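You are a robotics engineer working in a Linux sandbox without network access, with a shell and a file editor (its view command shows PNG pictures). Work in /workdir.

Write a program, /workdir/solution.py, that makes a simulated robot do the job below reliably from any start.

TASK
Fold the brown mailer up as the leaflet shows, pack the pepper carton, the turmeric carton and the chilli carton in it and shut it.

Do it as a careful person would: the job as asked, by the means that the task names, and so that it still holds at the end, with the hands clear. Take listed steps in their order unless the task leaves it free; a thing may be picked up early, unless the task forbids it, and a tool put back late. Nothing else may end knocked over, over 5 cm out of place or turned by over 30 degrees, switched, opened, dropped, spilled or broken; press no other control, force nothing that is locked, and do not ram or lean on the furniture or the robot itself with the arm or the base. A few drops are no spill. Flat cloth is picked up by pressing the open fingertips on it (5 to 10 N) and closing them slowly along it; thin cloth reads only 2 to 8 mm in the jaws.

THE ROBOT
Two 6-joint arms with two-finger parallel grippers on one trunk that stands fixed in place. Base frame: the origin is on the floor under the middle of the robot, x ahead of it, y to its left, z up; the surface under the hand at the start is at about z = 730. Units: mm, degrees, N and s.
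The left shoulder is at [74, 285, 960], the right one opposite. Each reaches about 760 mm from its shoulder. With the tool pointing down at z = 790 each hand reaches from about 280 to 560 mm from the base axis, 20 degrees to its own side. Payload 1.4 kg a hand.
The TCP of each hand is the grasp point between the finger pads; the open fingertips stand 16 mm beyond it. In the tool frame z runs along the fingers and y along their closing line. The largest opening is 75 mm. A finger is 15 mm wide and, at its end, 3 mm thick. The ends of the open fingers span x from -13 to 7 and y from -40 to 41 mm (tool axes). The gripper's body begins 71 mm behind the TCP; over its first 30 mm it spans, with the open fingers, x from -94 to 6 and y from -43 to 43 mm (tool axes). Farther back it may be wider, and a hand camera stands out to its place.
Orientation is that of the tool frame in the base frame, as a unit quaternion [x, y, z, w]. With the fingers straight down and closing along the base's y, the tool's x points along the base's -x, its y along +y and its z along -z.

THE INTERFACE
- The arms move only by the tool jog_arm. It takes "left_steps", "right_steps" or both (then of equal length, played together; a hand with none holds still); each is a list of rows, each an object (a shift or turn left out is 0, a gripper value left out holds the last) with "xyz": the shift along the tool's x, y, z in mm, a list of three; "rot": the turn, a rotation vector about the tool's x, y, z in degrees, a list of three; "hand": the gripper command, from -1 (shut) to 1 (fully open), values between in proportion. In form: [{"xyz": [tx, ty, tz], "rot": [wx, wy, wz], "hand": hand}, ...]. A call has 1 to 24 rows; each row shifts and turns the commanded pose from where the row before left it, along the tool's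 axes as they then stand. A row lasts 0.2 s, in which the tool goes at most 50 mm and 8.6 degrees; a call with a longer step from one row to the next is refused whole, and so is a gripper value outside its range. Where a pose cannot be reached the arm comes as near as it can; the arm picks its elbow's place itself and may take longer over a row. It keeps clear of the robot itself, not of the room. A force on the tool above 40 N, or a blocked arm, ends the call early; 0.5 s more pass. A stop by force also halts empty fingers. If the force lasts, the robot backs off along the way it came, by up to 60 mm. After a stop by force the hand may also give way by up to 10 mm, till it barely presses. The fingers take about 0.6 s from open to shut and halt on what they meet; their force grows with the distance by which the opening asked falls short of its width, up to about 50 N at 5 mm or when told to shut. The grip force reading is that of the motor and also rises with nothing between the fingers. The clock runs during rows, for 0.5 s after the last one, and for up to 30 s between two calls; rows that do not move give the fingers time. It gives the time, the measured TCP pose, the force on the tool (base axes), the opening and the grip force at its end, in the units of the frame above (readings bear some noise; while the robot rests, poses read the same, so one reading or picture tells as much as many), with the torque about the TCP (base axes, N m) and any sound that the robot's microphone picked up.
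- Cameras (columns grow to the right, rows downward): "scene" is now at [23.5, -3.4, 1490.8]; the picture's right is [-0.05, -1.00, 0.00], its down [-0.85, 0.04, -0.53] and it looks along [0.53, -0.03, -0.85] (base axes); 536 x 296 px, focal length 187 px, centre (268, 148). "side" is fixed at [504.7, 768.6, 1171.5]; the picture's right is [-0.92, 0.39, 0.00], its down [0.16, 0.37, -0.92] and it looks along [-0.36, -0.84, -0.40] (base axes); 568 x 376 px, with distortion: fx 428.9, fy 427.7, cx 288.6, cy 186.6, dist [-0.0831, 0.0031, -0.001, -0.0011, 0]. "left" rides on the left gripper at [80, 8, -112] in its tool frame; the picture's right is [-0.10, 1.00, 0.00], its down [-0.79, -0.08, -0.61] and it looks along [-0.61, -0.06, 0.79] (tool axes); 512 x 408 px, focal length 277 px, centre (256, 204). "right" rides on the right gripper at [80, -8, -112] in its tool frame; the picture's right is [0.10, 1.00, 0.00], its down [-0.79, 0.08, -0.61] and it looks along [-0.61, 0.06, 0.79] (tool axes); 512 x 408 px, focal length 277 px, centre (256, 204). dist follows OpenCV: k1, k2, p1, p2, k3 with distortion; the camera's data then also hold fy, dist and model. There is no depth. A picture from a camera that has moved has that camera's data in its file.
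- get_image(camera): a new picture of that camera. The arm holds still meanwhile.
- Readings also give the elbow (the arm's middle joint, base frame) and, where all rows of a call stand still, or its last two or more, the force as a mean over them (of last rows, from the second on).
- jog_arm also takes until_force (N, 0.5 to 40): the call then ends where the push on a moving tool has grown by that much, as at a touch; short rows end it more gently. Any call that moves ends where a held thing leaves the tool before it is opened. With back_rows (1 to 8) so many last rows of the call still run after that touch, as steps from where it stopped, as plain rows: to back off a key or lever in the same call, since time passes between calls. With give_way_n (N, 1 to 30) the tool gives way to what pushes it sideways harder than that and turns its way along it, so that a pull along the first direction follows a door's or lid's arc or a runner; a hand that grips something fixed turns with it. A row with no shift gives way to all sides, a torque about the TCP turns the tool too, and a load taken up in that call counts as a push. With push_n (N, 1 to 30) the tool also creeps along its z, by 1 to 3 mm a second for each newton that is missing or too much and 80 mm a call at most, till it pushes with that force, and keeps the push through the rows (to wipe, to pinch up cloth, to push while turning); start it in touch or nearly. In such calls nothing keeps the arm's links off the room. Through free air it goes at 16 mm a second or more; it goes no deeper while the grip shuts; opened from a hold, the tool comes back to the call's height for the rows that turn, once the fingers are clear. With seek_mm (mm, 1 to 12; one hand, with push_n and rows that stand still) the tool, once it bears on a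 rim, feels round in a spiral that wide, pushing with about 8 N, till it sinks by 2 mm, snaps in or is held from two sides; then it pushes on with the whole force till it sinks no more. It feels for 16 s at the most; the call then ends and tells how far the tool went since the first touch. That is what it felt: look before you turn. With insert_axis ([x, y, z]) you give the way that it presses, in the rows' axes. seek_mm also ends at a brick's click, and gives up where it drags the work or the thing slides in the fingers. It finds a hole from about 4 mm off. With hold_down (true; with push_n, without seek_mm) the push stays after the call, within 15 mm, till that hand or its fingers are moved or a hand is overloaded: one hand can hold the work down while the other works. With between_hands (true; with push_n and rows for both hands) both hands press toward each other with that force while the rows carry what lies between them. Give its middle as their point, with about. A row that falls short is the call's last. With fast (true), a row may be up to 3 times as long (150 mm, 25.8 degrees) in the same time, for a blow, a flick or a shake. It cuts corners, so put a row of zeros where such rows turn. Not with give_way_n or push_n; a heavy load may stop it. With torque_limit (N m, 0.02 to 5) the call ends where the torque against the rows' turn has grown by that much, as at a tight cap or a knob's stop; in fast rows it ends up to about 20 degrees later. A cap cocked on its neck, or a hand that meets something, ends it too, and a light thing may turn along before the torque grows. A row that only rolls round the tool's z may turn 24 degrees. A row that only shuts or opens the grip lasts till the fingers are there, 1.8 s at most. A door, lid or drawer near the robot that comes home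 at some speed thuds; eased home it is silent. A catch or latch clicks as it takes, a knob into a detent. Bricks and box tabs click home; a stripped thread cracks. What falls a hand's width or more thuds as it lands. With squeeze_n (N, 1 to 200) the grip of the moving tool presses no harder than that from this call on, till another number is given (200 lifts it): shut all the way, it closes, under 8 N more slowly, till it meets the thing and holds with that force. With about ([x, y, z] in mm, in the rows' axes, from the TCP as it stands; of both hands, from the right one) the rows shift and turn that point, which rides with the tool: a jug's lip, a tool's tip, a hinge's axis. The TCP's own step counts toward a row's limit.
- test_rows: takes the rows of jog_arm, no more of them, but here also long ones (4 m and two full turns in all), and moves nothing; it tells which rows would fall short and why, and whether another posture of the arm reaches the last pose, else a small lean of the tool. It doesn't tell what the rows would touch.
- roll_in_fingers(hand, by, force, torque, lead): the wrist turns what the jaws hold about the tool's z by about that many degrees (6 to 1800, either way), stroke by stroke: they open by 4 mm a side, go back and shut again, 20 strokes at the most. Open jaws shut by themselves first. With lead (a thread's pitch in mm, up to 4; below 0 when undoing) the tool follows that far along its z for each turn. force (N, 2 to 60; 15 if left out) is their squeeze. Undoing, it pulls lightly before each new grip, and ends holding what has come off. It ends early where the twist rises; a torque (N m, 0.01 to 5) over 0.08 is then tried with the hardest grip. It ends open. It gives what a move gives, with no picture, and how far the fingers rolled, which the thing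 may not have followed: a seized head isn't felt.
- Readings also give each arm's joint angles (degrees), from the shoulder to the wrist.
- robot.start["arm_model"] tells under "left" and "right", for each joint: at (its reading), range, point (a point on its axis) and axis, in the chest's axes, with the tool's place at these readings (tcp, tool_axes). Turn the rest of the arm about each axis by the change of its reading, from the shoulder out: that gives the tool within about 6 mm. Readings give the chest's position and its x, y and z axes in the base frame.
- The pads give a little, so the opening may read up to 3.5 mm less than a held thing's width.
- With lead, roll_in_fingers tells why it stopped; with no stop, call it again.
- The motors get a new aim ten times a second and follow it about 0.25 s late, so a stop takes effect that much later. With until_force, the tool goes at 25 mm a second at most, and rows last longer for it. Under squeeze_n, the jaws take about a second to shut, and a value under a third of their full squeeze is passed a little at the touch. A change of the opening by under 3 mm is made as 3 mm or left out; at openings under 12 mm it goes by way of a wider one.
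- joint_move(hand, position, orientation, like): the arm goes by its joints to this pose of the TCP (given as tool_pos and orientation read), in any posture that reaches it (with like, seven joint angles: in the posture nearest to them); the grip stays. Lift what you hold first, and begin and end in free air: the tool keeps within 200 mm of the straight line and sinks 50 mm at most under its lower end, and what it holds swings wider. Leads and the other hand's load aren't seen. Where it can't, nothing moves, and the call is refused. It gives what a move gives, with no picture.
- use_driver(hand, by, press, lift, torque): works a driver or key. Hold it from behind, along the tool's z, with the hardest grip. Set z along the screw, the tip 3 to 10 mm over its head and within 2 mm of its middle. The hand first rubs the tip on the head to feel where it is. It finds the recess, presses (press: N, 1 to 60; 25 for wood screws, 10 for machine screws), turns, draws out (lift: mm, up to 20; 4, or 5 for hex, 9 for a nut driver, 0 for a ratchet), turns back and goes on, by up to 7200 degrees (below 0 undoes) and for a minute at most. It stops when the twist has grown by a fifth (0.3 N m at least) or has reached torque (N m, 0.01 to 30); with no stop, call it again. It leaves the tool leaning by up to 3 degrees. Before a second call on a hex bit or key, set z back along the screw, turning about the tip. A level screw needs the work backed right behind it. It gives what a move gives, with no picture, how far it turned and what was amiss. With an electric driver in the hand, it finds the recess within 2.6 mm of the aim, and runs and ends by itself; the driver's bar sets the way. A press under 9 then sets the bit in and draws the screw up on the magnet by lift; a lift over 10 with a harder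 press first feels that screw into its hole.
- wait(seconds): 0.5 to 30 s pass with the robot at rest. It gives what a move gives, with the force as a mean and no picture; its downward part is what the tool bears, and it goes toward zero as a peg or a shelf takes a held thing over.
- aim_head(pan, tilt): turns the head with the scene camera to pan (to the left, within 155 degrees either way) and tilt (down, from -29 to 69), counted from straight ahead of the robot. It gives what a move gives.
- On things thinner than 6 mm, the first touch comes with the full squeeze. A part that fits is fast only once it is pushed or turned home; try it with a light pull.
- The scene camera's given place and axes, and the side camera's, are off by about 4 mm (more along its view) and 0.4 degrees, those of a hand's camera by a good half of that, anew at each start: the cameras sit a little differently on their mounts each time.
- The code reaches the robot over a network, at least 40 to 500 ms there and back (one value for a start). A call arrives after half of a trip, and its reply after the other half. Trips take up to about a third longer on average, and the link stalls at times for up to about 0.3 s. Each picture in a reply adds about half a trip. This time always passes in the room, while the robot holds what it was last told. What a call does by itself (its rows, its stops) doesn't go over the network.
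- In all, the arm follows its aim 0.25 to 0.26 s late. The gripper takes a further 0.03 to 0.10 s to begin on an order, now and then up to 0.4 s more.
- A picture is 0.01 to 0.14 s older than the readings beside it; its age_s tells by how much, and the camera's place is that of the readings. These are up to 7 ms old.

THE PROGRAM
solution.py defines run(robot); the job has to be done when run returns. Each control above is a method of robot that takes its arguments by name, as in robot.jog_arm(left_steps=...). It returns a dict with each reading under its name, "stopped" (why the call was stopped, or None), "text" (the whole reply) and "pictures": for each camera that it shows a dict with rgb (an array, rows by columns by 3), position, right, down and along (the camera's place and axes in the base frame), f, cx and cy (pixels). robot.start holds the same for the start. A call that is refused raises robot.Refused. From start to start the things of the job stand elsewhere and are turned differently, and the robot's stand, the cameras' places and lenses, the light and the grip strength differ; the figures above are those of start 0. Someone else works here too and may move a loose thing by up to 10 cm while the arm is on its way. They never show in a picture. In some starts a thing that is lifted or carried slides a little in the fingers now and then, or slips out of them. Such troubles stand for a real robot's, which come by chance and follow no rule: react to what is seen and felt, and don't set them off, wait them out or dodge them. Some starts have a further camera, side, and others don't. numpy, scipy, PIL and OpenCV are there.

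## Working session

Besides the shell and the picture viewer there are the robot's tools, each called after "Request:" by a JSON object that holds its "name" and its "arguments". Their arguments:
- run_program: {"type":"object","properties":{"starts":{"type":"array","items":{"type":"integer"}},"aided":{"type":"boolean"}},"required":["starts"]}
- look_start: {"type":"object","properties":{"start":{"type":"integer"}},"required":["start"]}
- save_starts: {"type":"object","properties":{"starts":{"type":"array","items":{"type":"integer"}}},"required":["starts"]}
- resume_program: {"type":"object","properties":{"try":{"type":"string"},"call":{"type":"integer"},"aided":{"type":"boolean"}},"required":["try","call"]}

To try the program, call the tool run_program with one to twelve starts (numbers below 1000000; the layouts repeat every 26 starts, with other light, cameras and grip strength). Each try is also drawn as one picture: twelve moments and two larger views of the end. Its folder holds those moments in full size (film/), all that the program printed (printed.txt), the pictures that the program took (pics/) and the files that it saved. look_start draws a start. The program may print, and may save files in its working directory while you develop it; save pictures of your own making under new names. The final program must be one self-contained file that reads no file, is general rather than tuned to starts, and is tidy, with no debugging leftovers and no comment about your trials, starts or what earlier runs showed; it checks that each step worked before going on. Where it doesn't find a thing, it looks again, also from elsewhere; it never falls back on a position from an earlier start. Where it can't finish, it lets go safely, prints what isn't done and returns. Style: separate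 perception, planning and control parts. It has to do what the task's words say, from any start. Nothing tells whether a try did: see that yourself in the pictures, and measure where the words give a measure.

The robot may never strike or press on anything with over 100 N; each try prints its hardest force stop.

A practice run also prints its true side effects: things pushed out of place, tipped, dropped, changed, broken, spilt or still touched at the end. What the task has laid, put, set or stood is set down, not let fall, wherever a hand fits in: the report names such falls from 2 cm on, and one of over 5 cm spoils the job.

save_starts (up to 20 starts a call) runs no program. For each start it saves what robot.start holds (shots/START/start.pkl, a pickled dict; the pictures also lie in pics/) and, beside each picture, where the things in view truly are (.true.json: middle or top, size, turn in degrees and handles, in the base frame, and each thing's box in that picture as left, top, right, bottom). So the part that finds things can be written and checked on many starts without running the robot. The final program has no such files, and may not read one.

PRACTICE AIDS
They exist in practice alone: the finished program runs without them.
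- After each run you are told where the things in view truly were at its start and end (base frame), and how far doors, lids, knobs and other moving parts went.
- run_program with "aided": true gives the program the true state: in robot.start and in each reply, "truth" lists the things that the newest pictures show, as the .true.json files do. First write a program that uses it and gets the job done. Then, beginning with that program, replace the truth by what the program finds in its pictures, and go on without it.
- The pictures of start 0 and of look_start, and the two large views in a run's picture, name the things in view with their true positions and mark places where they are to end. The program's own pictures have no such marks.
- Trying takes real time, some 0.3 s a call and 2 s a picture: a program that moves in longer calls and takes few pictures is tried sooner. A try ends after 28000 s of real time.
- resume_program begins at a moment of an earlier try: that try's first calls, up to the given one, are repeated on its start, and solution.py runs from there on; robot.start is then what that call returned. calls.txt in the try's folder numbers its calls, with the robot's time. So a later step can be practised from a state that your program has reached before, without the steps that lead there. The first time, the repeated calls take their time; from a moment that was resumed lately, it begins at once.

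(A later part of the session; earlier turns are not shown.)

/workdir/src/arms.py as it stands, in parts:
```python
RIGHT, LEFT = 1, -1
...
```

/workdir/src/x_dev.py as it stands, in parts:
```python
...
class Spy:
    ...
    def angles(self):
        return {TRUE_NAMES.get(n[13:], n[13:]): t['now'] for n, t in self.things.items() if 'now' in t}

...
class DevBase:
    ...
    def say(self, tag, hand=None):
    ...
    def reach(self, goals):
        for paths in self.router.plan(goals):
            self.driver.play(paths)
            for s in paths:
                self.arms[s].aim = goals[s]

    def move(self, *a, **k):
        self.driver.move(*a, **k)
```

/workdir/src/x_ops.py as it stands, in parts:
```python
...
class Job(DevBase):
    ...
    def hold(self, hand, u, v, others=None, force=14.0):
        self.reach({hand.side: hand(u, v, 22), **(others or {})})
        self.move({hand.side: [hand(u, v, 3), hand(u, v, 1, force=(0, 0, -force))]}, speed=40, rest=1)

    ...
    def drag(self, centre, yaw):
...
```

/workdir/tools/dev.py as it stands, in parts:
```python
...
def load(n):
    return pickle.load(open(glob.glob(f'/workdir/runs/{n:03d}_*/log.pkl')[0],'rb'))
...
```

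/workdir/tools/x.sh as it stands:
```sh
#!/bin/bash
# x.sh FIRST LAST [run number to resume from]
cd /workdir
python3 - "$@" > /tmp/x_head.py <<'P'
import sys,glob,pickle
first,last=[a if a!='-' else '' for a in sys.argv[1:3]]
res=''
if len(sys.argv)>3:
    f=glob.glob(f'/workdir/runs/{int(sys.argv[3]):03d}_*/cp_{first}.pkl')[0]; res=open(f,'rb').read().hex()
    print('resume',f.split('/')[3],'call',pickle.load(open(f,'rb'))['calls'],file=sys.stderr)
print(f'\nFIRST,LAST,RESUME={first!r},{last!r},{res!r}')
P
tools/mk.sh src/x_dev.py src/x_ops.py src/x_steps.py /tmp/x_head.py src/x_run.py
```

```bash
cd /workdir && cat runs/007_start1/printed.txt | cut -c1-200; tail -60 runs/007_start1/solution.py; echo ------; cat runs/008_start1/printed.txt | cut -c1-200;  tail -32 runs/008_start1/solution.py
```

```text
4 L M[401.0, 5.0, 741.0] -45.0 t0 {} tip[-60.5   0.1  -0.8] F[-6.1  0.1 15.9]
16 tilt6 R-5 M[401.0, 5.0, 741.0] -45.0 t0 {} tip[  60.9 -104.5   -2.1] F[-0.9 -2.8  3.5]
18  Rv M[401.0, 5.0, 741.0] -45.0 t0 {} tip[  59.9 -102.1   -2.5] F[-0.8 -4.1  2.5]
20  Rv M[401.0, 5.0, 741.0] -45.0 t0 {'fw': 0.4} tip[ 60.3 -99.8  -1.9] F[-0.9 -5.5  0.8]
21  Rz1.5 M[402.0, 5.0, 741.0] -45.0 t0 {'fw': 1.1} tip[ 60.4 -99.8  -0.9] F[-0.3 -4.6 -0. ]
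23  Rz3 M[402.0, 5.0, 741.0] -45.0 t0 {'fw': 1.5} tip[ 60.6 -99.6  -0.5] F[-0.5 -4.3 -0.3]
24  Rz5 M[402.0, 5.0, 741.0] -45.0 t0 {'fw': 2.3} tip[ 60.8 -99.    0.7] F[ 0.3 -2.2 -1.9]
26  Rz8 M[402.0, 5.0, 741.0] -45.0 t0 {'fw': 1.0} tip[ 62.2 -93.5   3.4] F[ 0.5 -0.3 -1.9]
28  Rz12 M[402.0, 5.0, 741.0] -45.0 t0 {'fw': 1.0} tip[ 63.2 -90.5   7.4] F[ 0.9  1.9 -2. ]
38 tilt12 R-4 M[402.0, 4.0, 741.0] -45.0 t0 {'fw': 1.0} tip[  62.2 -104.5   -1.9] F[-0.4 -1.9  4.9]
40  Rv M[402.0, 4.0, 741.0] -45.0 t0 {'fw': 0.5} tip[ 62.3 -99.5  -1.3] F[-0.9 -4.   1.9]
42  Rv M[402.0, 4.0, 741.0] -45.0 t0 {'fw': 0.7} tip[ 61.6 -99.3  -1.4] F[-0.  -5.3  1.4]
44  Rz1.5 M[402.0, 4.0, 741.0] -45.0 t0 {'fw': 1.0} tip[ 61.7 -99.1  -0.8] F[ 0.6 -4.3 -0.5]
45  Rz3 M[403.0, 4.0, 741.0] -45.0 t0 {'fw': 1.5} tip[ 61.7 -98.9  -0.2] F[ 1.1 -2.7 -1.3]
47  Rz5 M[403.0, 4.0, 741.0] -45.0 t0 {'fw': 2.0} tip[ 61.8 -98.5   0.4] F[ 0.9 -2.  -2. ]
48  Rz8 M[403.0, 4.0, 741.0] -45.0 t0 {'fw': 1.1} tip[ 63.1 -92.4   5.6] F[ 0.8  1.3 -1.8]
51  Rz12 M[403.0, 4.0, 741.0] -45.0 t0 {'fw': 1.1} tip[ 62.4 -90.7   8.8] F[ 0.9  1.5 -1.5]
60 tilt6 R-4 M[403.0, 4.0, 741.0] -45.0 t0 {'fw': 1.1} tip[  60.3 -104.3   -2.5] F[ 0.1 -1.2  3.9]
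63  Rv M[403.0, 4.0, 741.0] -45.0 t0 {'fw': 0.9} tip[ 60.9 -99.3  -1.6] F[-0.3 -4.9  1. ]
65  Rv M[403.0, 4.0, 741.0] -45.0 t0 {'fw': 1.6} tip[ 61.3 -98.2  -1.3] F[-0.5 -7.2  1. ]
67  Rz1.5 M[404.0, 4.0, 741.0] -45.0 t0 {'fw': 1.5} tip[ 61.3 -98.   -1.1] F[ 0.9 -4.5 -0.3]
68  Rz3 M[404.0, 4.0, 741.0] -45.0 t0 {'fw': 1.6} tip[ 61.6 -97.6  -0.6] F[ 0.4 -3.3 -1.3]
70  Rz5 M[404.0, 4.0, 741.0] -45.0 t0 {'fw': 2.4} tip[ 61.7 -97.2   0.2] F[ 0.9 -3.  -2.1]
72  Rz8 M[404.0, 4.0, 741.0] -45.0 t0 {'fw': 5.8} tip[ 61.8 -97.    3.4] F[ 0.8 -2.8 -2.8]
74  Rz12 M[404.0, 4.0, 741.0] -44.0 t0 {'fw': 11.1} tip[ 62.3 -96.2   8. ] F[ 1.3  1.2 -2.5]
77 released M[404.0, 4.0, 741.0] -44.0 t0 {} tip[  62.6 -109.8    8.5] F[ 0.4  3.3 -1.5]
84 tilt25 R-2 M[404.0, 4.0, 741.0] -44.0 t0 {} tip[  62.3 -104.2   -0.5] F[-0.7 -1.   3.5]
87  Rv M[405.0, 4.0, 741.0] -44.0 t0 {} tip[ 62.4 -95.7   1.8] F[-0.4 -2.9  1.3]
89  Rv M[405.0, 4.0, 741.0] -44.0 t0 {} tip[ 62.6 -87.3   3.5] F[-0.4 -2.6  1.2]
90  Rz1.5 M[405.0, 4.0, 741.0] -44.0 t0 {} tip[ 61.8 -87.7   3.6] F[ 0.2 -0.5 -0.5]
92  Rz3 M[405.0, 4.0, 741.0] -44.0 t0 {} tip[ 61.5 -88.2   4.9] F[ 0.6  0.8 -2.5]
94  Rz5 M[405.0, 4.0, 741.0] -44.0 t0 {} tip[ 61.4 -88.1   6.1] F[ 1.   0.9 -1.9]
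96  Rz8 M[405.0, 4.0, 741.0] -44.0 t0 {} tip[ 61.2 -88.6   9.9] F[ 0.6 -0.  -2.4]
98  Rz12 M[405.0, 4.0, 741.0] -44.0 t0 {} tip[ 61.2 -88.7  13.3] F[ 0.4  0.4 -2. ]
ok [(6, 14)]
104 drag M[403.0, -1.0, 741.0] -44.0 t0 {} tip[-54.2  -7.8   1.6] F[0.3 3.1 6.3]
106 drag M[395.0, -10.0, 741.0] -43.0 t0 {} tip[-52.5 -25.6   1.7] F[-1.8  1.5  3.5]
108 drag M[388.0, -15.0, 741.0] -42.0 t0 {} tip[-52.9 -36.7   1.6] F[0.1 1.9 4.2]
110 drag M[388.0, -16.0, 741.0] -42.0 t0 {} tip[-53.1 -35.9   0.1] F[-3.   1.2 10. ]
112 under M[388.0, -15.0, 741.0] -42.0 t0 {} tip[ 60.7 -95.3  -6.7] F[-0.7 -2.8  1. ]
115 arc20 M[389.0, -14.0, 741.0] -40.0 t0 {'low': 0.3, 'lbe': 0.3} tip[ 61.2 -92.6  10. ] F[ 1.  -1.3 -4.3]
118 back M[389.0, -13.0, 741.0] -40.0 t0 {'low': 0.3, 'lbe': 0.3} tip[ 61.  -88.8   0.7] F[  1.7 -10.9  20.6]
121 arc45 M[389.0, -13.0, 741.0] -40.0 t0 {'low': 0.3, 'lbe': 0.3} tip[ 60.4 -77.2  28.4] F[ 0.3 -0.1 -2.3]
124 back M[389.0, -13.0, 741.0] -40.0 t0 {'low': 0.3, 'lbe': 0.3} tip[ 58.6 -87.9   0.5] F[ 1.  -5.9 15.8]
128 arc70 M[389.0, -13.0, 741.0] -40.0 t0 {'low': 0.3, 'lbe': 0.3} tip[ 61.  -61.1  40. ] F[-0.4 -2.1  0.8]
133 back M[389.0, -13.0, 741.0] -40.0 t0 {'low': 0.3, 'lbe': 0.3} tip[ 59.1 -89.    0.7] F[ 0.5 -7.  15.8]
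138 arc90 M[389.0, -13.0, 741.0] -40.0 t0 {'low': 0.3, 'lbe': 0.3} tip[ 60.3 -46.   43.1] F[-1.1 -2.8  1. ]
144 back M[389.0, -13.0, 741.0] -40.0 t0 {'low': 0.3, 'lbe': 0.3} tip[ 58.8 -88.1   0.8] F[ 0.5 -5.5 13.3]
150 arc110 M[389.0, -13.0, 741.0] -40.0 t0 {'low': 0.3, 'lbe': 0.3} tip[ 61.5 -33.   38.8] F[-0.1 -1.4  0.7]
158 back M[389.0, -13.0, 741.0] -40.0 t0 {'low': 0.3, 'lbe': 0.3} tip[ 58.4 -87.9   0.3] F[ 1.1 -9.8 19.1]
163 w5 M[389.0, -13.0, 741.0] -39.0 t0 {'low': 0.3, 'lbe': 0.3}
174 w15 M[389.0, -13.0, 741.0] -39.0 t0 {'low': 0.3, 'lbe': 0.3}

    def say(self, tag, h=None, pt=None):
        ang = {''.join(w[0] for w in n.split()[2:]) + ('g' if 'wing' in n else ''): round(t['now'], 1) for n, t in self.things.items() if 'now' in t and abs(t['now']) > 0.25}
        t = self.things['brown mailer']
        s = f"{self.last['time']:.0f} {tag} M{t['centre']} {t['yaw']} t{t['tilt']} {ang}"
        if h:
            s += f" tip{apply(inv(self.F) @ self.true(h), pt).round(1)} F{(self.F[:3, :3].T @ self.force(h)).round(1)}"
        snd = [k for k in self.last if 'sound' in k or 'heard' in k]
        print(s, *[self.last[k] for k in snd])

def run(robot):
    g = XRig(robot)
    g.F = g.M.copy()
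    RL = tool(rot(Y, -25) @ -Z, -X); pl = np.array([7, 0, 16.])
    g.joint('left', g.at('left', [-60, 0, 70], RL, pl))
    g.move({'left': [g.at('left', [-60, 0, z], RL, pl) for z in (8, 2, -6)]}, rest=2); g.say('L', 'left', pl)
    fw = lambda: g.things['brown mailer front wall']['now']
    first = True
    ok = []
    for tilt, over in [(6, 8), (12, 8), (6, 14), (25, 10)]:
        RR = tool(rot(X, tilt) @ -Z, -X)
        s = -np.sign(RR[1, 1]); pr = np.array([0, s * 37.5, 16.])
        A = lambda v, z, R=RR: g.at('right', [62, v, z], R, pr)
        if first: g.joint('right', A(-104, 60)); g.shot('right')
        first = False
        g.move({'right': [A(-104, 14), A(-104, 4)]}, rest=1)
        for z in [0, -1, -2, -3, -4, -5, -6, -7]:
            g.move({'right': A(-104, z)}, rest=2)
            if g.force('right')[2] > 3.5: break
        g.say(f'tilt{tilt} R{z}', 'right', pr)
        z += 1
        for k in (0.5, 1):
            g.move({'right': A(-104 + (6 + over) * k, z + k * over * tilt / 60)}, mm=2, rest=2); g.say(f' Rv', 'right', pr)
        z += over * tilt / 60
        for zz in [1.5, 3, 5, 8, 12]:
            g.move({'right': A(-98 + over, z + zz)}, mm=1, rest=2); g.say(f' Rz{zz}', 'right', pr)
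        if fw() > 4:
            ok.append((tilt, over))
            g.shot('side')
            g.move({'right': A(-108, z + 12)}, mm=3, rest=2); g.say('released', 'right', pr)
            if fw() > 1.5: break
        g.move({'right': A(-106, 16)})
    print('ok', ok)
    g.move({'right': A(-135, 30)})
    g.move({'left': g.at('left', [-60, 0, -3], RL, pl)})
    for v in (-15, -30, -40):
        g.move({'left': g.at('left', [-60, v, -3], RL, pl)}, mm=3, rest=2); g.say('drag', 'left', pl)
    g.move({'left': g.at('left', [-60, -36, -6], RL, pl)}, mm=3, rest=2); g.say('drag', 'left', pl)
    g.F = g.M.copy()
    RR = tool(rot(X, 35) @ -Z, -X)
    A = lambda v, z, R=RR: g.at('right', [62, v, z], R, pr)
    g.move({'right': [A(-112, 20), A(-112, -6), A(-92, -6)]}, mm=8, rest=2); g.say('under', 'right', pr)
    g.shot('side')
    arc = lambda a, r=42: A(-46 - r * np.cos(np.radians(a)), r * np.sin(np.radians(a)))
    for a in (20, 45, 70, 90, 110):
        g.move({'right': [arc(b) for b in np.arange(0, a + 1, 5)]}, rest=2); g.say(f'arc{a}', 'right', pr)
        if a >= 90: g.shot('side')
        g.move({'right': [arc(b) for b in np.arange(a, -6, -5)]}, rest=2); g.say(f'back', 'right', pr)
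    g.wait(5); g.say('w5'); g.wait(10); g.say('w15')
    g.save()
------
4 L M[401.0, 5.0, 741.0] -45.0 t0 {} tip[ 5.5 36.5 -0.8] F[-3.   0.9  7.4]
16 R-5 M[401.0, 5.0, 741.0] -45.0 t0 {} tip[  29.4 -104.3   -2.5] F[ 0.4 -3.   3.7]
18 in M[401.0, 5.0, 741.0] -45.0 t0 {'fw': 0.3} tip[ 29.1 -99.7  -2.1] F[-0.9 -5.9  0.3]
21 up M[401.0, 5.0, 742.0] -45.0 t2 {'fw': 4.9, 'bw': 1.8} tip[ 29.4 -99.2   7.2] F[ 0.8 -1.3 -2.5]
24 up M[401.0, 4.0, 741.0] -45.0 t0 {'fw': 0.4} tip[ 30.3 -77.5  23.5] F[ 0.4  3.7 -0.9]
26 up M[401.0, 4.0, 741.0] -45.0 t0 {'fw': 0.4} tip[ 30.6 -67.9  31.5] F[-0.6  2.4 -1.8]
28 back M[401.0, 4.0, 741.0] -45.0 t0 {'fw': 0.4} tip[ 30.7 -81.4  23.2] F[-0.1  2.8 -0.8]
31 90 M[401.0, 4.0, 741.0] -45.0 t0 {'fw': 0.4} tip[ 31.2 -44.5  38.6] F[ 0.1 -0.2  1.2]
36 rel M[401.0, 4.0, 741.0] -45.0 t0 {'fw': 0.4} tip[  29.8 -111.3    9.9] F[-0.4  2.1 -2.5]
40 w3 M[401.0, 4.0, 741.0] -45.0 t0 {'fw': 0.4}
    g.joint('right', A(-104, 60)); g.shot('side')
    g.move({'right': [A(-104, 14), A(-104, 4)]}, rest=1)
    for z in [0, -1, -2, -3, -4, -5, -6, -7]:
        g.move({'right': A(-104, z)}, rest=2)
        if g.force('right')[2] > 3.5: break
    g.say(f'R{z}', 'right', pr)
    z += 1
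    g.move({'right': A(-84, z + 1.4)}, mm=3, rest=1); g.say('in', 'right', pr)
    g.move({'right': A(-84, z + 14)}, mm=2, rest=1); g.say('up', 'right', pr)
    g.move({'right': A(-76, 25, 20)}, mm=3, rest=1); g.say('up', 'right', pr)
    g.move({'right': A(-66, 33, 35)}, mm=3, rest=1); g.say('up', 'right', pr)
    g.shot('side')
    g.move({'right': A(-80, 24, 35)}, mm=4, rest=1); g.say('back', 'right', pr)
    g.move({'right': [A(-60, 36, 40), A(-44, 38, 45)]}, mm=4, rest=1); g.say('90', 'right', pr)
    g.shot('side')
    g.move({'right': [A(-60, 36, 40), A(-76, 25, 40), A(-84, 14, 40), A(-110, 10, 40)]}, mm=6, rest=1); g.say('rel', 'right', pr)
    g.wait(3); g.say('w3')
    if fw() < 15:
        g.save(); return
    p0 = np.array([0, 0, 16.])
    B = lambda v, z, t=32: g.at('right', [U, v, z], RR(t), p0)
    g.move({'right': B(-125, 10)}, grip={'right': -1}, rest=3)
    arc = lambda a, r=38: B(-46 - r * np.cos(np.radians(a)), r * np.sin(np.radians(a)) + 1)
    for a in (90, 115, 140, 165):
        a0 = max(10, fw() - 15)
        g.move({'right': [arc(b) for b in np.arange(a0, a + 1, 5)]}, rest=2); g.say(f'arc{a}', 'right', p0)
        if a == 165: g.shot('side')
        g.move({'right': [arc(b) for b in np.arange(a, a0, -10)]}, rest=1); g.say(f' back', 'right', p0)
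        g.wait(2); g.say(' w2')
    g.wait(10); g.say('w12')
    g.shot('side')
    g.save()
```

```bash
cd /workdir && ls runs/012_start1/film runs/007_start1/pics; cat tools/up.py
```

```text
runs/007_start1/pics:
000_left.json
000_left.png
000_right.json
000_right.png
000_scene.json
000_scene.png
000_side.json
000_side.png
004_right.json
004_right.png
060_side.json
060_side.png
088_side.json
088_side.png
099_side.json
099_side.png
104_side.json
104_side.png

runs/012_start1/film:
00_0s.png
01_8s.png
02_15s.png
03_25s.png
04_32s.png
05_37s.png
06_44s.png
07_51s.png
08_57s.png
09_68s.png
10_75s.png
11_76s.png
import sys, cv2, numpy as np
# usage: up.py out scale file[:x0,y0,x1,y1] ... ; tiles
out=sys.argv[1]; sc=float(sys.argv[2]); cols=int(sys.argv[3])
ims=[]
for a in sys.argv[4:]:
    p=a.split(':'); im=cv2.imread(p[0])
    if len(p)>1:
        x0,y0,x1,y1=map(int,p[1].split(',')); im=im[y0:y1,x0:x1]
    ims.append(cv2.resize(im,None,fx=sc,fy=sc,interpolation=cv2.INTER_CUBIC if sc>1 else cv2.INTER_AREA))
h=max(i.shape[0] for i in ims); w=max(i.shape[1] for i in ims)
rows=(len(ims)+cols-1)//cols
M=np.zeros((rows*h,cols*w,3),np.uint8)
for k,i in enumerate(ims):
    M[k//cols*h:k//cols*h+i.shape[0],k%cols*w:k%cols*w+i.shape[1]]=i
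cv2.imwrite(out,M)
```

```bash
cd /workdir && cat > src/x_steps.py <<'E'


def edge_tests(j):
    holder = j.hand(LEFT, lean=(30, 0), camera=0, tip=(7, 0, 16), opening=75)
    styles = {
        'flat': dict(lean=(0, -6), camera=0, tip=(0, 37.5, 16), opening=75),
        'lean': dict(lean=(12, -6), camera=0, tip=(7, 37.5, 16), opening=75),
        'shut': dict(lean=(0, 8), camera=0, tip=(0, -3, 16), opening=0),
    }
    first = True
    for name, over, speed, ff in [('flat', 16, 10, 0), ('flat', 16, 50, 0), ('flat', 7, 10, 1), ('lean', 16, 10, 0), ('flat', 24, 25, 0), ('shut', 20, 10, 0)]:
        hand = j.hand(RIGHT, **styles[name])
        U = 66
        if first:
            j.hold(holder, 62, 0, {RIGHT: hand(U, -105, 20)}, force=22)
            first = False
        else:
            j.reach({RIGHT: hand(U, -105, 14)})
        j.move({RIGHT: [hand(U, -105, 3), hand(U, -105, -5)]}, speed=40, rest=1)
        j.say(f'{name} {over} {speed} {ff} touch', hand)
        at = (lambda z: hand(U, -98, z, force=(0, over, 0))) if ff else (lambda z: hand(U, -98 + over, z))
        j.move({RIGHT: at(-3)}, speed=25, rest=1)
        j.say('   edge', hand)
        j.move({RIGHT: at(10)}, speed=speed)
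        j.say('   up', hand)
        if j.spy.angles()['front'] > 4:
            j.move({RIGHT: at(25)}, speed=speed)
            j.say('   up2', hand)
        j.move({RIGHT: hand(U, -110, 14)}, speed=100)


STEPS = [('drag', lambda j: j.drag((392, 15), -90)), ('flip_front', edge_tests), ('end', None)]
E
tools/x.sh flip_front flip_front 11 && python3 tools/mock.py
```

```text
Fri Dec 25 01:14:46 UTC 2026
== flip_front
  3    9s flat 16 10 0 touch    !!arms=-8body
  4   11s    edge           !!arms=1body
  5   13s    up             !!arms=1body
  8   17s flat 16 50 0 touch    !!arms=1body
  9   19s    edge           !!arms=1body
 10   20s    up             !!arms=1body
 13   24s flat 7 10 1 touch    !!arms=1body
 14   26s    edge           !!arms=-3body
 15   28s    up             !!arms=-3body
 18   33s lean 16 10 0 touch    !!arms=2body
 19   35s    edge           !!arms=15body
 20   37s    up             !!arms=15body
 23   41s flat 24 25 0 touch    !!arms=1body
 24   44s    edge           !!arms=1body
 25   45s    up             !!arms=1body
 28   50s shut 20 10 0 touch    !!arms=1body
 29   53s    edge           !!arms=1body
 30   55s    up             !!arms=1body
time 56resume 011_start1 call 3
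```

```bash
cd /workdir && sed -i 's/lean=(30, 0), camera=0, tip=(7, 0, 16), opening=75/lean=(40, 0), camera=0, tip=(7, 0, 16), opening=75/; s/j.hold(holder, 62, 0,/j.hold(holder, 72, 3,/' src/x_steps.py && tools/x.sh flip_front flip_front 11 && python3 tools/mock.py
```

```text
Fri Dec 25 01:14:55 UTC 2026
== flip_front
  4   11s flat 16 10 0 touch    !!arms=18body
  5   13s    edge         
  6   15s    up           
  9   19s flat 16 50 0 touch  
 10   21s    edge         
 11   22s    up           
 14   27s flat 7 10 1 touch  
 15   28s    edge         
 16   31s    up           
 19   35s lean 16 10 0 touch  
 20   37s    edge         
 21   40s    up           
 24   44s flat 24 25 0 touch  
 25   47s    edge         
 26   48s    up           
 29   53s shut 20 10 0 touch  
 30   55s    edge         
 31   58s    up           
time 59resume 011_start1 call 3
```

Request:
{"name": "resume_program", "arguments": {"try": "011_start1", "call": 3, "aided": true}}

```text
start 1: the program ran to its end; ended at 80 s after 39 calls; force stops 0; side effects: parcel is still touched; picture: runs/013_start1/film.png
truly, at the start (base frame, mm): brown mailer middle [401.0, 5.0, 741.0], turned -45.0 degrees; pepper carton middle [256.0, 248.0, 748.0], turned -132.0 degrees; brown mailer inside top [404.0, 8.0, 742.0], turned -45.0 degrees; turmeric carton middle [552.0, -187.0, 748.0], turned -11.0 degrees; chilli carton middle [677.0, -146.0, 748.0], turned -64.0 degrees; brown mailer front wall middle [350.0, -46.0, 741.0], turned to 0.0 degrees (shut 90.0, open 0.0); brown mailer right front ear middle [424.0, -117.0, 741.0], turned to -0.0 degrees (shut 90.0, open 0.0); brown mailer left inner wall middle [282.0, 124.0, 741.0], turned to -0.0 degrees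 (shut 90.0, open 0.0); brown mailer left wall top middle [302.0, 104.0, 741.0], turned to -0.0 degrees (shut 90.0, open 0.0); brown mailer left outer wall middle [322.0, 84.0, 741.0], turned to 0.0 degrees (shut 90.0, open 0.0); brown mailer left back ear middle [378.0, 128.0, 741.0], turned to 0.0 degrees (shut 90.0, open 0.0); brown mailer left front ear middle [278.0, 28.0, 741.0], turned to -0.0 degrees (shut 90.0, open 0.0); brown mailer left lid wing middle [434.0, 175.0, 741.0], turned to 0.0 degrees (shut 90.0, open 0.0); brown mailer right outer wall middle [480.0, -74.0, 741.0], turned to 0.0 degrees (shut 90.0, open 0.0); brown mailer right wall top middle [500.0, -94.0, 741.0], turned to -0.0 degrees (shut 90.0, open 0.0); brown mailer back wall middle [452.0, 56.0, 741.0], turned to -0.0 degrees (shut 90.0, open 0.0)
truly, at the end (base frame, mm): brown mailer middle [393.0, 10.0, 741.0], turned -77.0 degrees; pepper carton middle [256.0, 247.0, 748.0], turned -132.0 degrees; brown mailer inside top [397.0, 10.0, 742.0], turned -77.0 degrees; turmeric carton middle [552.0, -187.0, 748.0], turned -11.0 degrees; chilli carton middle [677.0, -146.0, 748.0], turned -64.0 degrees; brown mailer left outer wall middle [369.0, 119.0, 741.0], turned to 0.2 degrees (shut 90.0, open 0.0); brown mailer left wall top middle [363.0, 146.0, 741.0], turned to 0.3 degrees (shut 90.0, open 0.0); brown mailer right front ear middle [347.0, -106.0, 743.0], turned to 0.1 degrees (shut 90.0, open 0.0); brown mailer left front ear middle [302.0, 95.0, 743.0], turned to 0.1 degrees (shut 90.0, open 0.0); brown mailer front wall middle [323.0, -6.0, 743.0], turned to 4.5 degrees (shut 90.0, open 0.0); brown mailer left back ear middle [439.0, 125.0, 741.0], turned to 0.3 degrees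 (shut 90.0, open 0.0); sample parcel work board middle [449.0, 53.0, 735.0], turned -45.0 degrees; brown mailer left inner wall middle [357.0, 173.0, 741.0], turned to -0.0 degrees (shut 90.0, open 0.0); brown mailer back wall middle [464.0, 25.0, 741.0], turned to 0.0 degrees (shut 90.0, open 0.0); brown mailer right outer wall middle [418.0, -100.0, 741.0], turned to 0.0 degrees (shut 90.0, open 0.0); brown mailer right wall top middle [424.0, -127.0, 741.0], turned to 0.2 degrees (shut 90.0, open 0.0)
truly, parts that move: brown mailer front wall turns from 90 (shut) to 0 (open) degrees: 0 at the start, 0 to 17.8 on the way, 4.5 at the end; brown mailer right front ear turns from 90 (shut) to 0 (open) degrees: -0 at the start, -0 to 0.1 on the way, 0.1 at the end; brown mailer left inner wall turns from 90 (shut) to 0 (open) degrees: -0 at the start, -0 to -0 on the way, -0 at the end; brown mailer left wall top turns from 90 (shut) to 0 (open) degrees: -0 at the start, -0 to 0.3 on the way, 0.3 at the end; brown mailer left outer wall turns from 90 (shut) to 0 (open) degrees: 0 at the start, 0 to 0.2 on the way, 0.2 at the end; brown mailer left back ear turns from 90 (shut) to 0 (open) degrees: 0 at the start, 0 to 0.3 on the way, 0.3 at the end; brown mailer left front ear turns from 90 (shut) to 0 (open) degrees: -0 at the start, -0 to 0.1 on the way, 0.1 at the end; brown mailer left lid wing turns from 90 (shut) to 0 (open) degrees: 0 at the start, 0 to 0 on the way, 0 at the end
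== checkpoint flip_front 3
#4 20s flat 16 10 0 touch M388,12,-79  |r [  67.  -105.8   -3.6] F[0. 1. 1.]
#5 22s    edge M389,12,-78 front=2 |r [ 68.5 -95.1  -1.8] F[ 2. -5.  1.]
#6 24s    up M390,12,-78 front=10 |r [ 67.6 -94.5   7. ] F[-0. -2. -3.]
#7 26s    up2 M390,11,-78 front=-0 |r [ 64.3 -83.7  23.7] F[ 0.  0. -2.]
#10 30s flat 16 50 0 touch M390,11,-78  |r [  64.5 -106.6   -3.6] F[-1.  0.  1.]
#11 32s    edge M390,11,-78 front=1 |r [ 65.8 -94.2  -2.6] F[ 0. -5. -0.]
#12 34s    up M390,11,-78 front=10 |r [ 65.8 -93.3   7.6] F[-1. -3. -3.]
#13 35s    up2 M391,11,-78 front=0 |r [ 64.5 -83.4  23.3] F[-3.  3. -2.]
#16 39s flat 7 10 1 touch M391,11,-78  |r [  65.1 -105.8   -3.9] F[-0.  1.  0.]
#17 40s    edge M391,11,-78 front=2 |r [ 65.9 -92.1  -0.9] F[ 1. -7.  0.]
#18 42s    up M392,11,-78 front=13 |r [ 64.6 -91.3   9.7] F[ 1. -2. -3.]
#19 45s    up2 M392,11,-78 front=2 |r [ 59.3 -77.8  25.1] F[ 0.  0. -2.]
#22 50s lean 16 10 0 touch M392,10,-78  |r [  65.5 -105.2   -3.4] F[ 0. -1.  2.]
#23 52s    edge M392,10,-78  |r [ 66.2 -93.1  -2.6] F[-0. -3.  2.]
#24 54s    up M392,10,-78 front=12 |r [ 66.2 -91.8   6.9] F[-2. -2. -2.]
#25 56s    up2 M392,10,-78 front=4 |r [ 64.4 -83.5  22.9] F[ 0.  2. -2.]
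#28 61s flat 24 25 0 touch M392,10,-78  |r [  65.8 -105.8   -5. ] F[0. 0. 2.]
#29 63s    edge M392,10,-78 front=6 |r [ 67.7 -91.9  -2.7] F[ 1. -7.  2.]
#30 65s    up M392,10,-78 front=16 |r [ 67.5 -89.6   6.8] F[-0. -3. -3.]
#31 66s    up2 M393,10,-78 front=4 |r [ 65.9 -78.6  22.2] F[-0. -0. -1.]
#34 71s shut 20 10 0 touch M393,10,-78  |r [  66.  -105.7   -5.6] F[-0. -0.  1.]
#35 73s    edge M393,10,-77 front=7 |r [ 66.  -93.9  -1.8] F[ 1. -7.  1.]
#36 75s    up M393,10,-77 front=18 |r [ 65.8 -91.2   8. ] F[-3. -1. -3.]
#37 78s    up2 M393,10,-77 front=4 |r [ 65.  -80.1  21.9] F[-0.  0. -2.]
== checkpoint end 41
```

```bash
cd /workdir && cat tools/geo.py tools/dev.py && python3 - <<'E'
import pickle
s=pickle.load(open('shots/1/start.pkl','rb'))
for k in ('left','right'):
    print(s['arm_model'][k])
E
```

```text
from dev import *
exec(open('/workdir/src/blank.py').read())
from scipy.spatial import ConvexHull, cKDTree
st=pickle.load(open('/workdir/shots/1/start.pkl','rb'))
KIN={h:Kinematics(st['arm_model'][h],np.array(st['chest position'])) for h in ('left','right')}
def tool(z,xh):
    z=unit(z); x=unit(np.asarray(xh,float)-z*(np.asarray(xh,float)@z)); return np.column_stack([x,np.cross(z,x),z])
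def boxp(x,y,z): return np.array([[a,b,c] for a in x for b in y for c in z],float)
def cyl(a,b,r,n=10):
    a,b=np.array(a,float),np.array(b,float); d=unit(b-a); e=unit(np.cross(d,[.3,.5,.81])); f=np.cross(d,e)
    t=np.arange(n)*2*np.pi/n; ring=r*(np.outer(np.cos(t),e)+np.outer(np.sin(t),f)); return np.r_[a+ring,b+ring]
SEC=[(16,-5,7,2.0),(-12,-16,7,6),(-32,-38,7,14.5),(-51,-70,7,23),(-66,-80,7,23)]
def hand_parts(h,w):
    P={}
    for s in (-1,1):
        for i,(a,b) in enumerate(zip(SEC,SEC[1:])):
            P[f'f{s}{i}']=np.r_[boxp(a[1:3],[s*w/2,s*(w/2+a[3])],[a[0]]),boxp(b[1:3],[s*w/2,s*(w/2+b[3])],[b[0]])]
    P['body']=boxp([-94,6],[-43,43],[-101,-66]); P['motor']=cyl([-44,0,-101],[-44,0,-195],30)
    c=np.array([80,8 if h=='left' else -8,-112]); P['cam']=c+boxp([-12,12],[-12,12],[-12,12]); P['rod']=cyl([-20,0,-125],c,4,5)
    return P
def arm_parts(h,T,w):
    k=KIN[h]; q=k.ik(T); P={n:apply(T,p) for n,p in hand_parts(h,w).items()}
    if q is None: return P
    fr=k.frames(q); pt=[apply(f,p) for f,p in zip(fr,k.points)]; ax=[f[:3,:3]@a for f,a in zip(fr,k.axes)]
    W=apply(T,k.wrist); o=unit(pt[4]-W)
    P['j5']=cyl(W+o*30,W+o*90,29); P['j4']=cyl(pt[3]-ax[3]*35,pt[3]+ax[3]*35,30); P['l4']=cyl(pt[3],W+o*55,22)
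    P['fore']=cyl(pt[2]+(pt[3]-pt[2])*.1,pt[3],33); P['upper']=cyl(pt[1],pt[2],35)
    return P
def surf(p,step=4):
    H=ConvexHull(p,qhull_options='QJ'); out=[]
    for s in H.simplices:
        a,b,c=p[s]; n=int(max(np.linalg.norm(b-a),np.linalg.norm(c-a),np.linalg.norm(c-b))/step)+1
        i,j=np.mgrid[0:n+1,0:n+1].reshape(2,-1); m=i+j<=n
        out.append(a+np.outer(i[m]/n,b-a)+np.outer(j[m]/n,c-a))
    return np.concatenate(out)
def sdist(pts,p):
    E=ConvexHull(p,qhull_options='QJ').equations
    return (pts@E[:,:3].T+E[:,3]).max(1)
PLAT=boxp([-200,162],[-430,430],[793,860])
def clearance(A,B,step=10):
    best=(1e9,None)
    S={n:surf(p,step) for n,p in A.items()}
    for m,q in B.items():
        E=ConvexHull(q,qhull_options='QJ').equations
        for n,pts in S.items():
            d=(pts@E[:,:3].T+E[:,3]).max(1).min()
            if d<best[0]: best=(round(d,1),n,m)
    return best
def card_parts(M,ang):
    fr=panel_frames(ang)
    return {n:apply(M@fr[n],np.r_[PANELS[n][3]+[0,0,.75],PANELS[n][3]-[0,0,.75]]) for n in PANELS}
def render(groups,eye,at,f=900,size=(640,520),txt=''):
    z=unit(np.array(at,float)-eye); x=unit(np.cross(z,Z+[0,1e-3,0])); y=np.cross(z,x); W=inv(pose(np.column_stack([x,y,z]),eye))
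    im=np.full((size[1],size[0],3),235,np.uint8); zb=np.full((size[1],size[0]),0.0)
    gy,gx=np.mgrid[0:size[1],0:size[0]]
    for parts,col in groups:
        for n,p in parts.items():
            H=ConvexHull(p,qhull_options='QJ'); c=apply(W,p)
            if c[:,2].min()<20: continue
            uv=c[:,:2]/c[:,2:]*f+np.array(size)/2
            for s,e in zip(H.simplices,H.equations):
                if e[:3]@eye+e[3]<0: continue
                t=uv[s]; x0,y0=np.maximum(t.min(0).astype(int),0); x1,y1=np.minimum(t.max(0).astype(int)+2,size)
                if x1<=x0 or y1<=y0: continue
                A=np.c_[t,np.ones(3)]
                if abs(np.linalg.det(A))<1e-3: continue
                B=np.linalg.inv(A); l=np.stack([gx[y0:y1,x0:x1],gy[y0:y1,x0:x1],np.ones((y1-y0,x1-x0))],-1)@B
                iz=l@(1/c[s,2]); m=(l.min(-1)>=-1e-3)&(iz>zb[y0:y1,x0:x1])
                zb[y0:y1,x0:x1][m]=iz[m]; im[y0:y1,x0:x1][m]=np.array(col)*(.62+.38*(e[:3]@unit([.3,-.5,.8])))*(0.85+0.15*((hash(n)%7)/6))
    cv2.putText(im,txt,(4,16),0,.5,(0,0,0),1)
    return im
def scene(M,ang,hands,eye=(250,-420,330),txt='',f=900,at=(0,10,60),size=(640,520)):
    G=[(card_parts(M,ang),(230,180,110))]
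    for h,(T,w) in hands.items(): G.append((arm_parts(h,T,w),(90,130,220) if h=='left' else (220,90,90)))
    return render(G,apply(M,eye),apply(M,at),f,size,txt)
def report(M,ang,hands):
    A={h:arm_parts(h,T,w) for h,(T,w) in hands.items()}; s=''
    for h in A:
        q=KIN[h].ik(hands[h][0])
        s+=f"{h[0]} m{KIN[h].margin(q):.0f} q{None if q is None else q.round(0)} plat{clearance({n:p for n,p in A[h].items() if n!='upper'},{'p':PLAT},15)[:2]} card{clearance(A[h],card_parts(M,ang),3) if ang is not None else ''}\n"
    if len(A)==2: s+=f"  arms {clearance(A['left'],A['right'])}"
    return s.replace('np.float64','')
def place(M,p,R,pt): return M@pose(R,np.asarray(p,float)-R@np.asarray(pt,float))
import sys,pickle,glob; sys.path.insert(0,'/workdir/src')
from kin import *
np.set_printoptions(suppress=True,precision=2,linewidth=170)
def load(n):
    return pickle.load(open(glob.glob(f'/workdir/runs/{n:03d}_*/log.pkl')[0],'rb'))
def campose(p):
    R=np.column_stack([p['right'],p['down'],p['along']]); U,_,V=np.linalg.svd(R)
    return pose(U@V,p['position'])
def Kof(p): return np.array([[p['f'],0,p['cx']],[0,p.get('fy',p['f']),p['cy']],[0,0,1.]])
def truthM(tr):
    t=[t for t in tr if t['name']=='brown mailer'][0]
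    return pose(rot(Z,t['yaw']),t['centre'])
def ortho(p,C,s=2.0,box=(-230,-130,230,270),z=0.8):
    # C: camera in mailer frame
    W=inv(C); H=Kof(p)@np.column_stack([W[:3,0],W[:3,1],W[:3,3]+z*W[:3,2]])
    A=np.array([[1/s,0,box[0]],[0,-1/s,box[3]],[0,0,1]])
    return cv2.warpPerspective(p['rgb'],H@A,(int((box[2]-box[0])*s),int((box[3]-box[1])*s)),flags=cv2.WARP_INVERSE_MAP|cv2.INTER_LINEAR)
def tile(ims,cols,out,sc=1):
    ims=[cv2.resize(i,None,fx=sc,fy=sc,interpolation=cv2.INTER_CUBIC if sc>1 else cv2.INTER_AREA) if sc!=1 else i for i in ims]
    ims=[np.dstack([i]*3) if i.ndim==2 else i for i in ims]
    h=max(i.shape[0] for i in ims); w=max(i.shape[1] for i in ims)
    M=np.zeros(((len(ims)+cols-1)//cols*h,cols*w,3),np.uint8)
    for k,i in enumerate(ims): M[k//cols*h:k//cols*h+i.shape[0],k%cols*w:k%cols*w+i.shape[1]]=i
    cv2.imwrite('/workdir/v/'+out+'.png',M[...,::-1])
{'at': [28.25, 11.36, 0.0, 85.12, 83.3, 90.28, 28.09], 'range': [[-148.0, 173.0], [-88.0, 118.0], [0.0, 0.0], [2.0, 175.0], [-88.0, 88.0], [2.0, 178.0], [-118.0, 118.0]], 'point': [[60.0, 300.0, -40.9], [77.6, 290.5, 0.0], [77.6, 290.5, 0.0], [123.4, 265.9, 258.8], [343.8, 147.4, 290.8], [378.9, 128.6, 216.9], [344.3, 147.4, 181.5]], 'axis': [[0.0, 0.0, -1.0], [0.4734, 0.8809, 0.0], [0.0, 0.0, 0.0], [0.4734, 0.8809, 0.0], [0.4734, 0.8809, 0.0], [0.8808, -0.4734, 0.0038], [-0.0056, -0.0025, 1.0]], 'slides': [False, False, False, False, False, False, False], 'tcp': [301.0, 147.9, 50.2], 'tool_axes': [[-1.0, 0.0029, -0.0056], [0.0028, 1.0, 0.0025], [0.0056, 0.0025, -1.0]]}
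{'at': [29.44, 12.95, 0.0, 89.78, 77.07, 89.63, 29.16], 'range': [[-148.0, 173.0], [-88.0, 118.0], [0.0, 0.0], [2.0, 175.0], [-88.0, 88.0], [2.0, 178.0], [-118.0, 118.0]], 'point': [[60.0, -300.0, -40.9], [77.4, -290.1, 0.0], [77.4, -290.1, 0.0], [128.9, -261.1, 257.3], [348.5, -137.1, 261.8], [383.2, -117.6, 188.0], [348.8, -136.7, 152.5]], 'axis': [[0.0, 0.0, 1.0], [-0.4916, 0.8708, 0.0], [0.0, 0.0, 0.0], [-0.4916, 0.8708, 0.0], [-0.4916, 0.8708, 0.0], [-0.8708, -0.4916, -0.0034], [-0.0002, 0.0073, -1.0]], 'slides': [False, False, False, False, False, False, False], 'tcp': [304.7, -136.0, 21.5], 'tool_axes': [[-1.0, -0.0049, 0.0002], [-0.0049, 1.0, 0.0073], [-0.0002, 0.0073, -1.0]]}
```

```bash
cd /workdir && python3 tools/up.py v/a.png 1.4 2 runs/009_start1/film/05_38s.png runs/009_start1/film/08_69s.png runs/009_start1/film/11_91s.png runs/013_start1/film/09_*.png; python3 -c "
import cv2; print(cv2.imread('/workdir/runs/009_start1/film/05_38s.png').shape)"
```

```text
(400, 640, 3)
```

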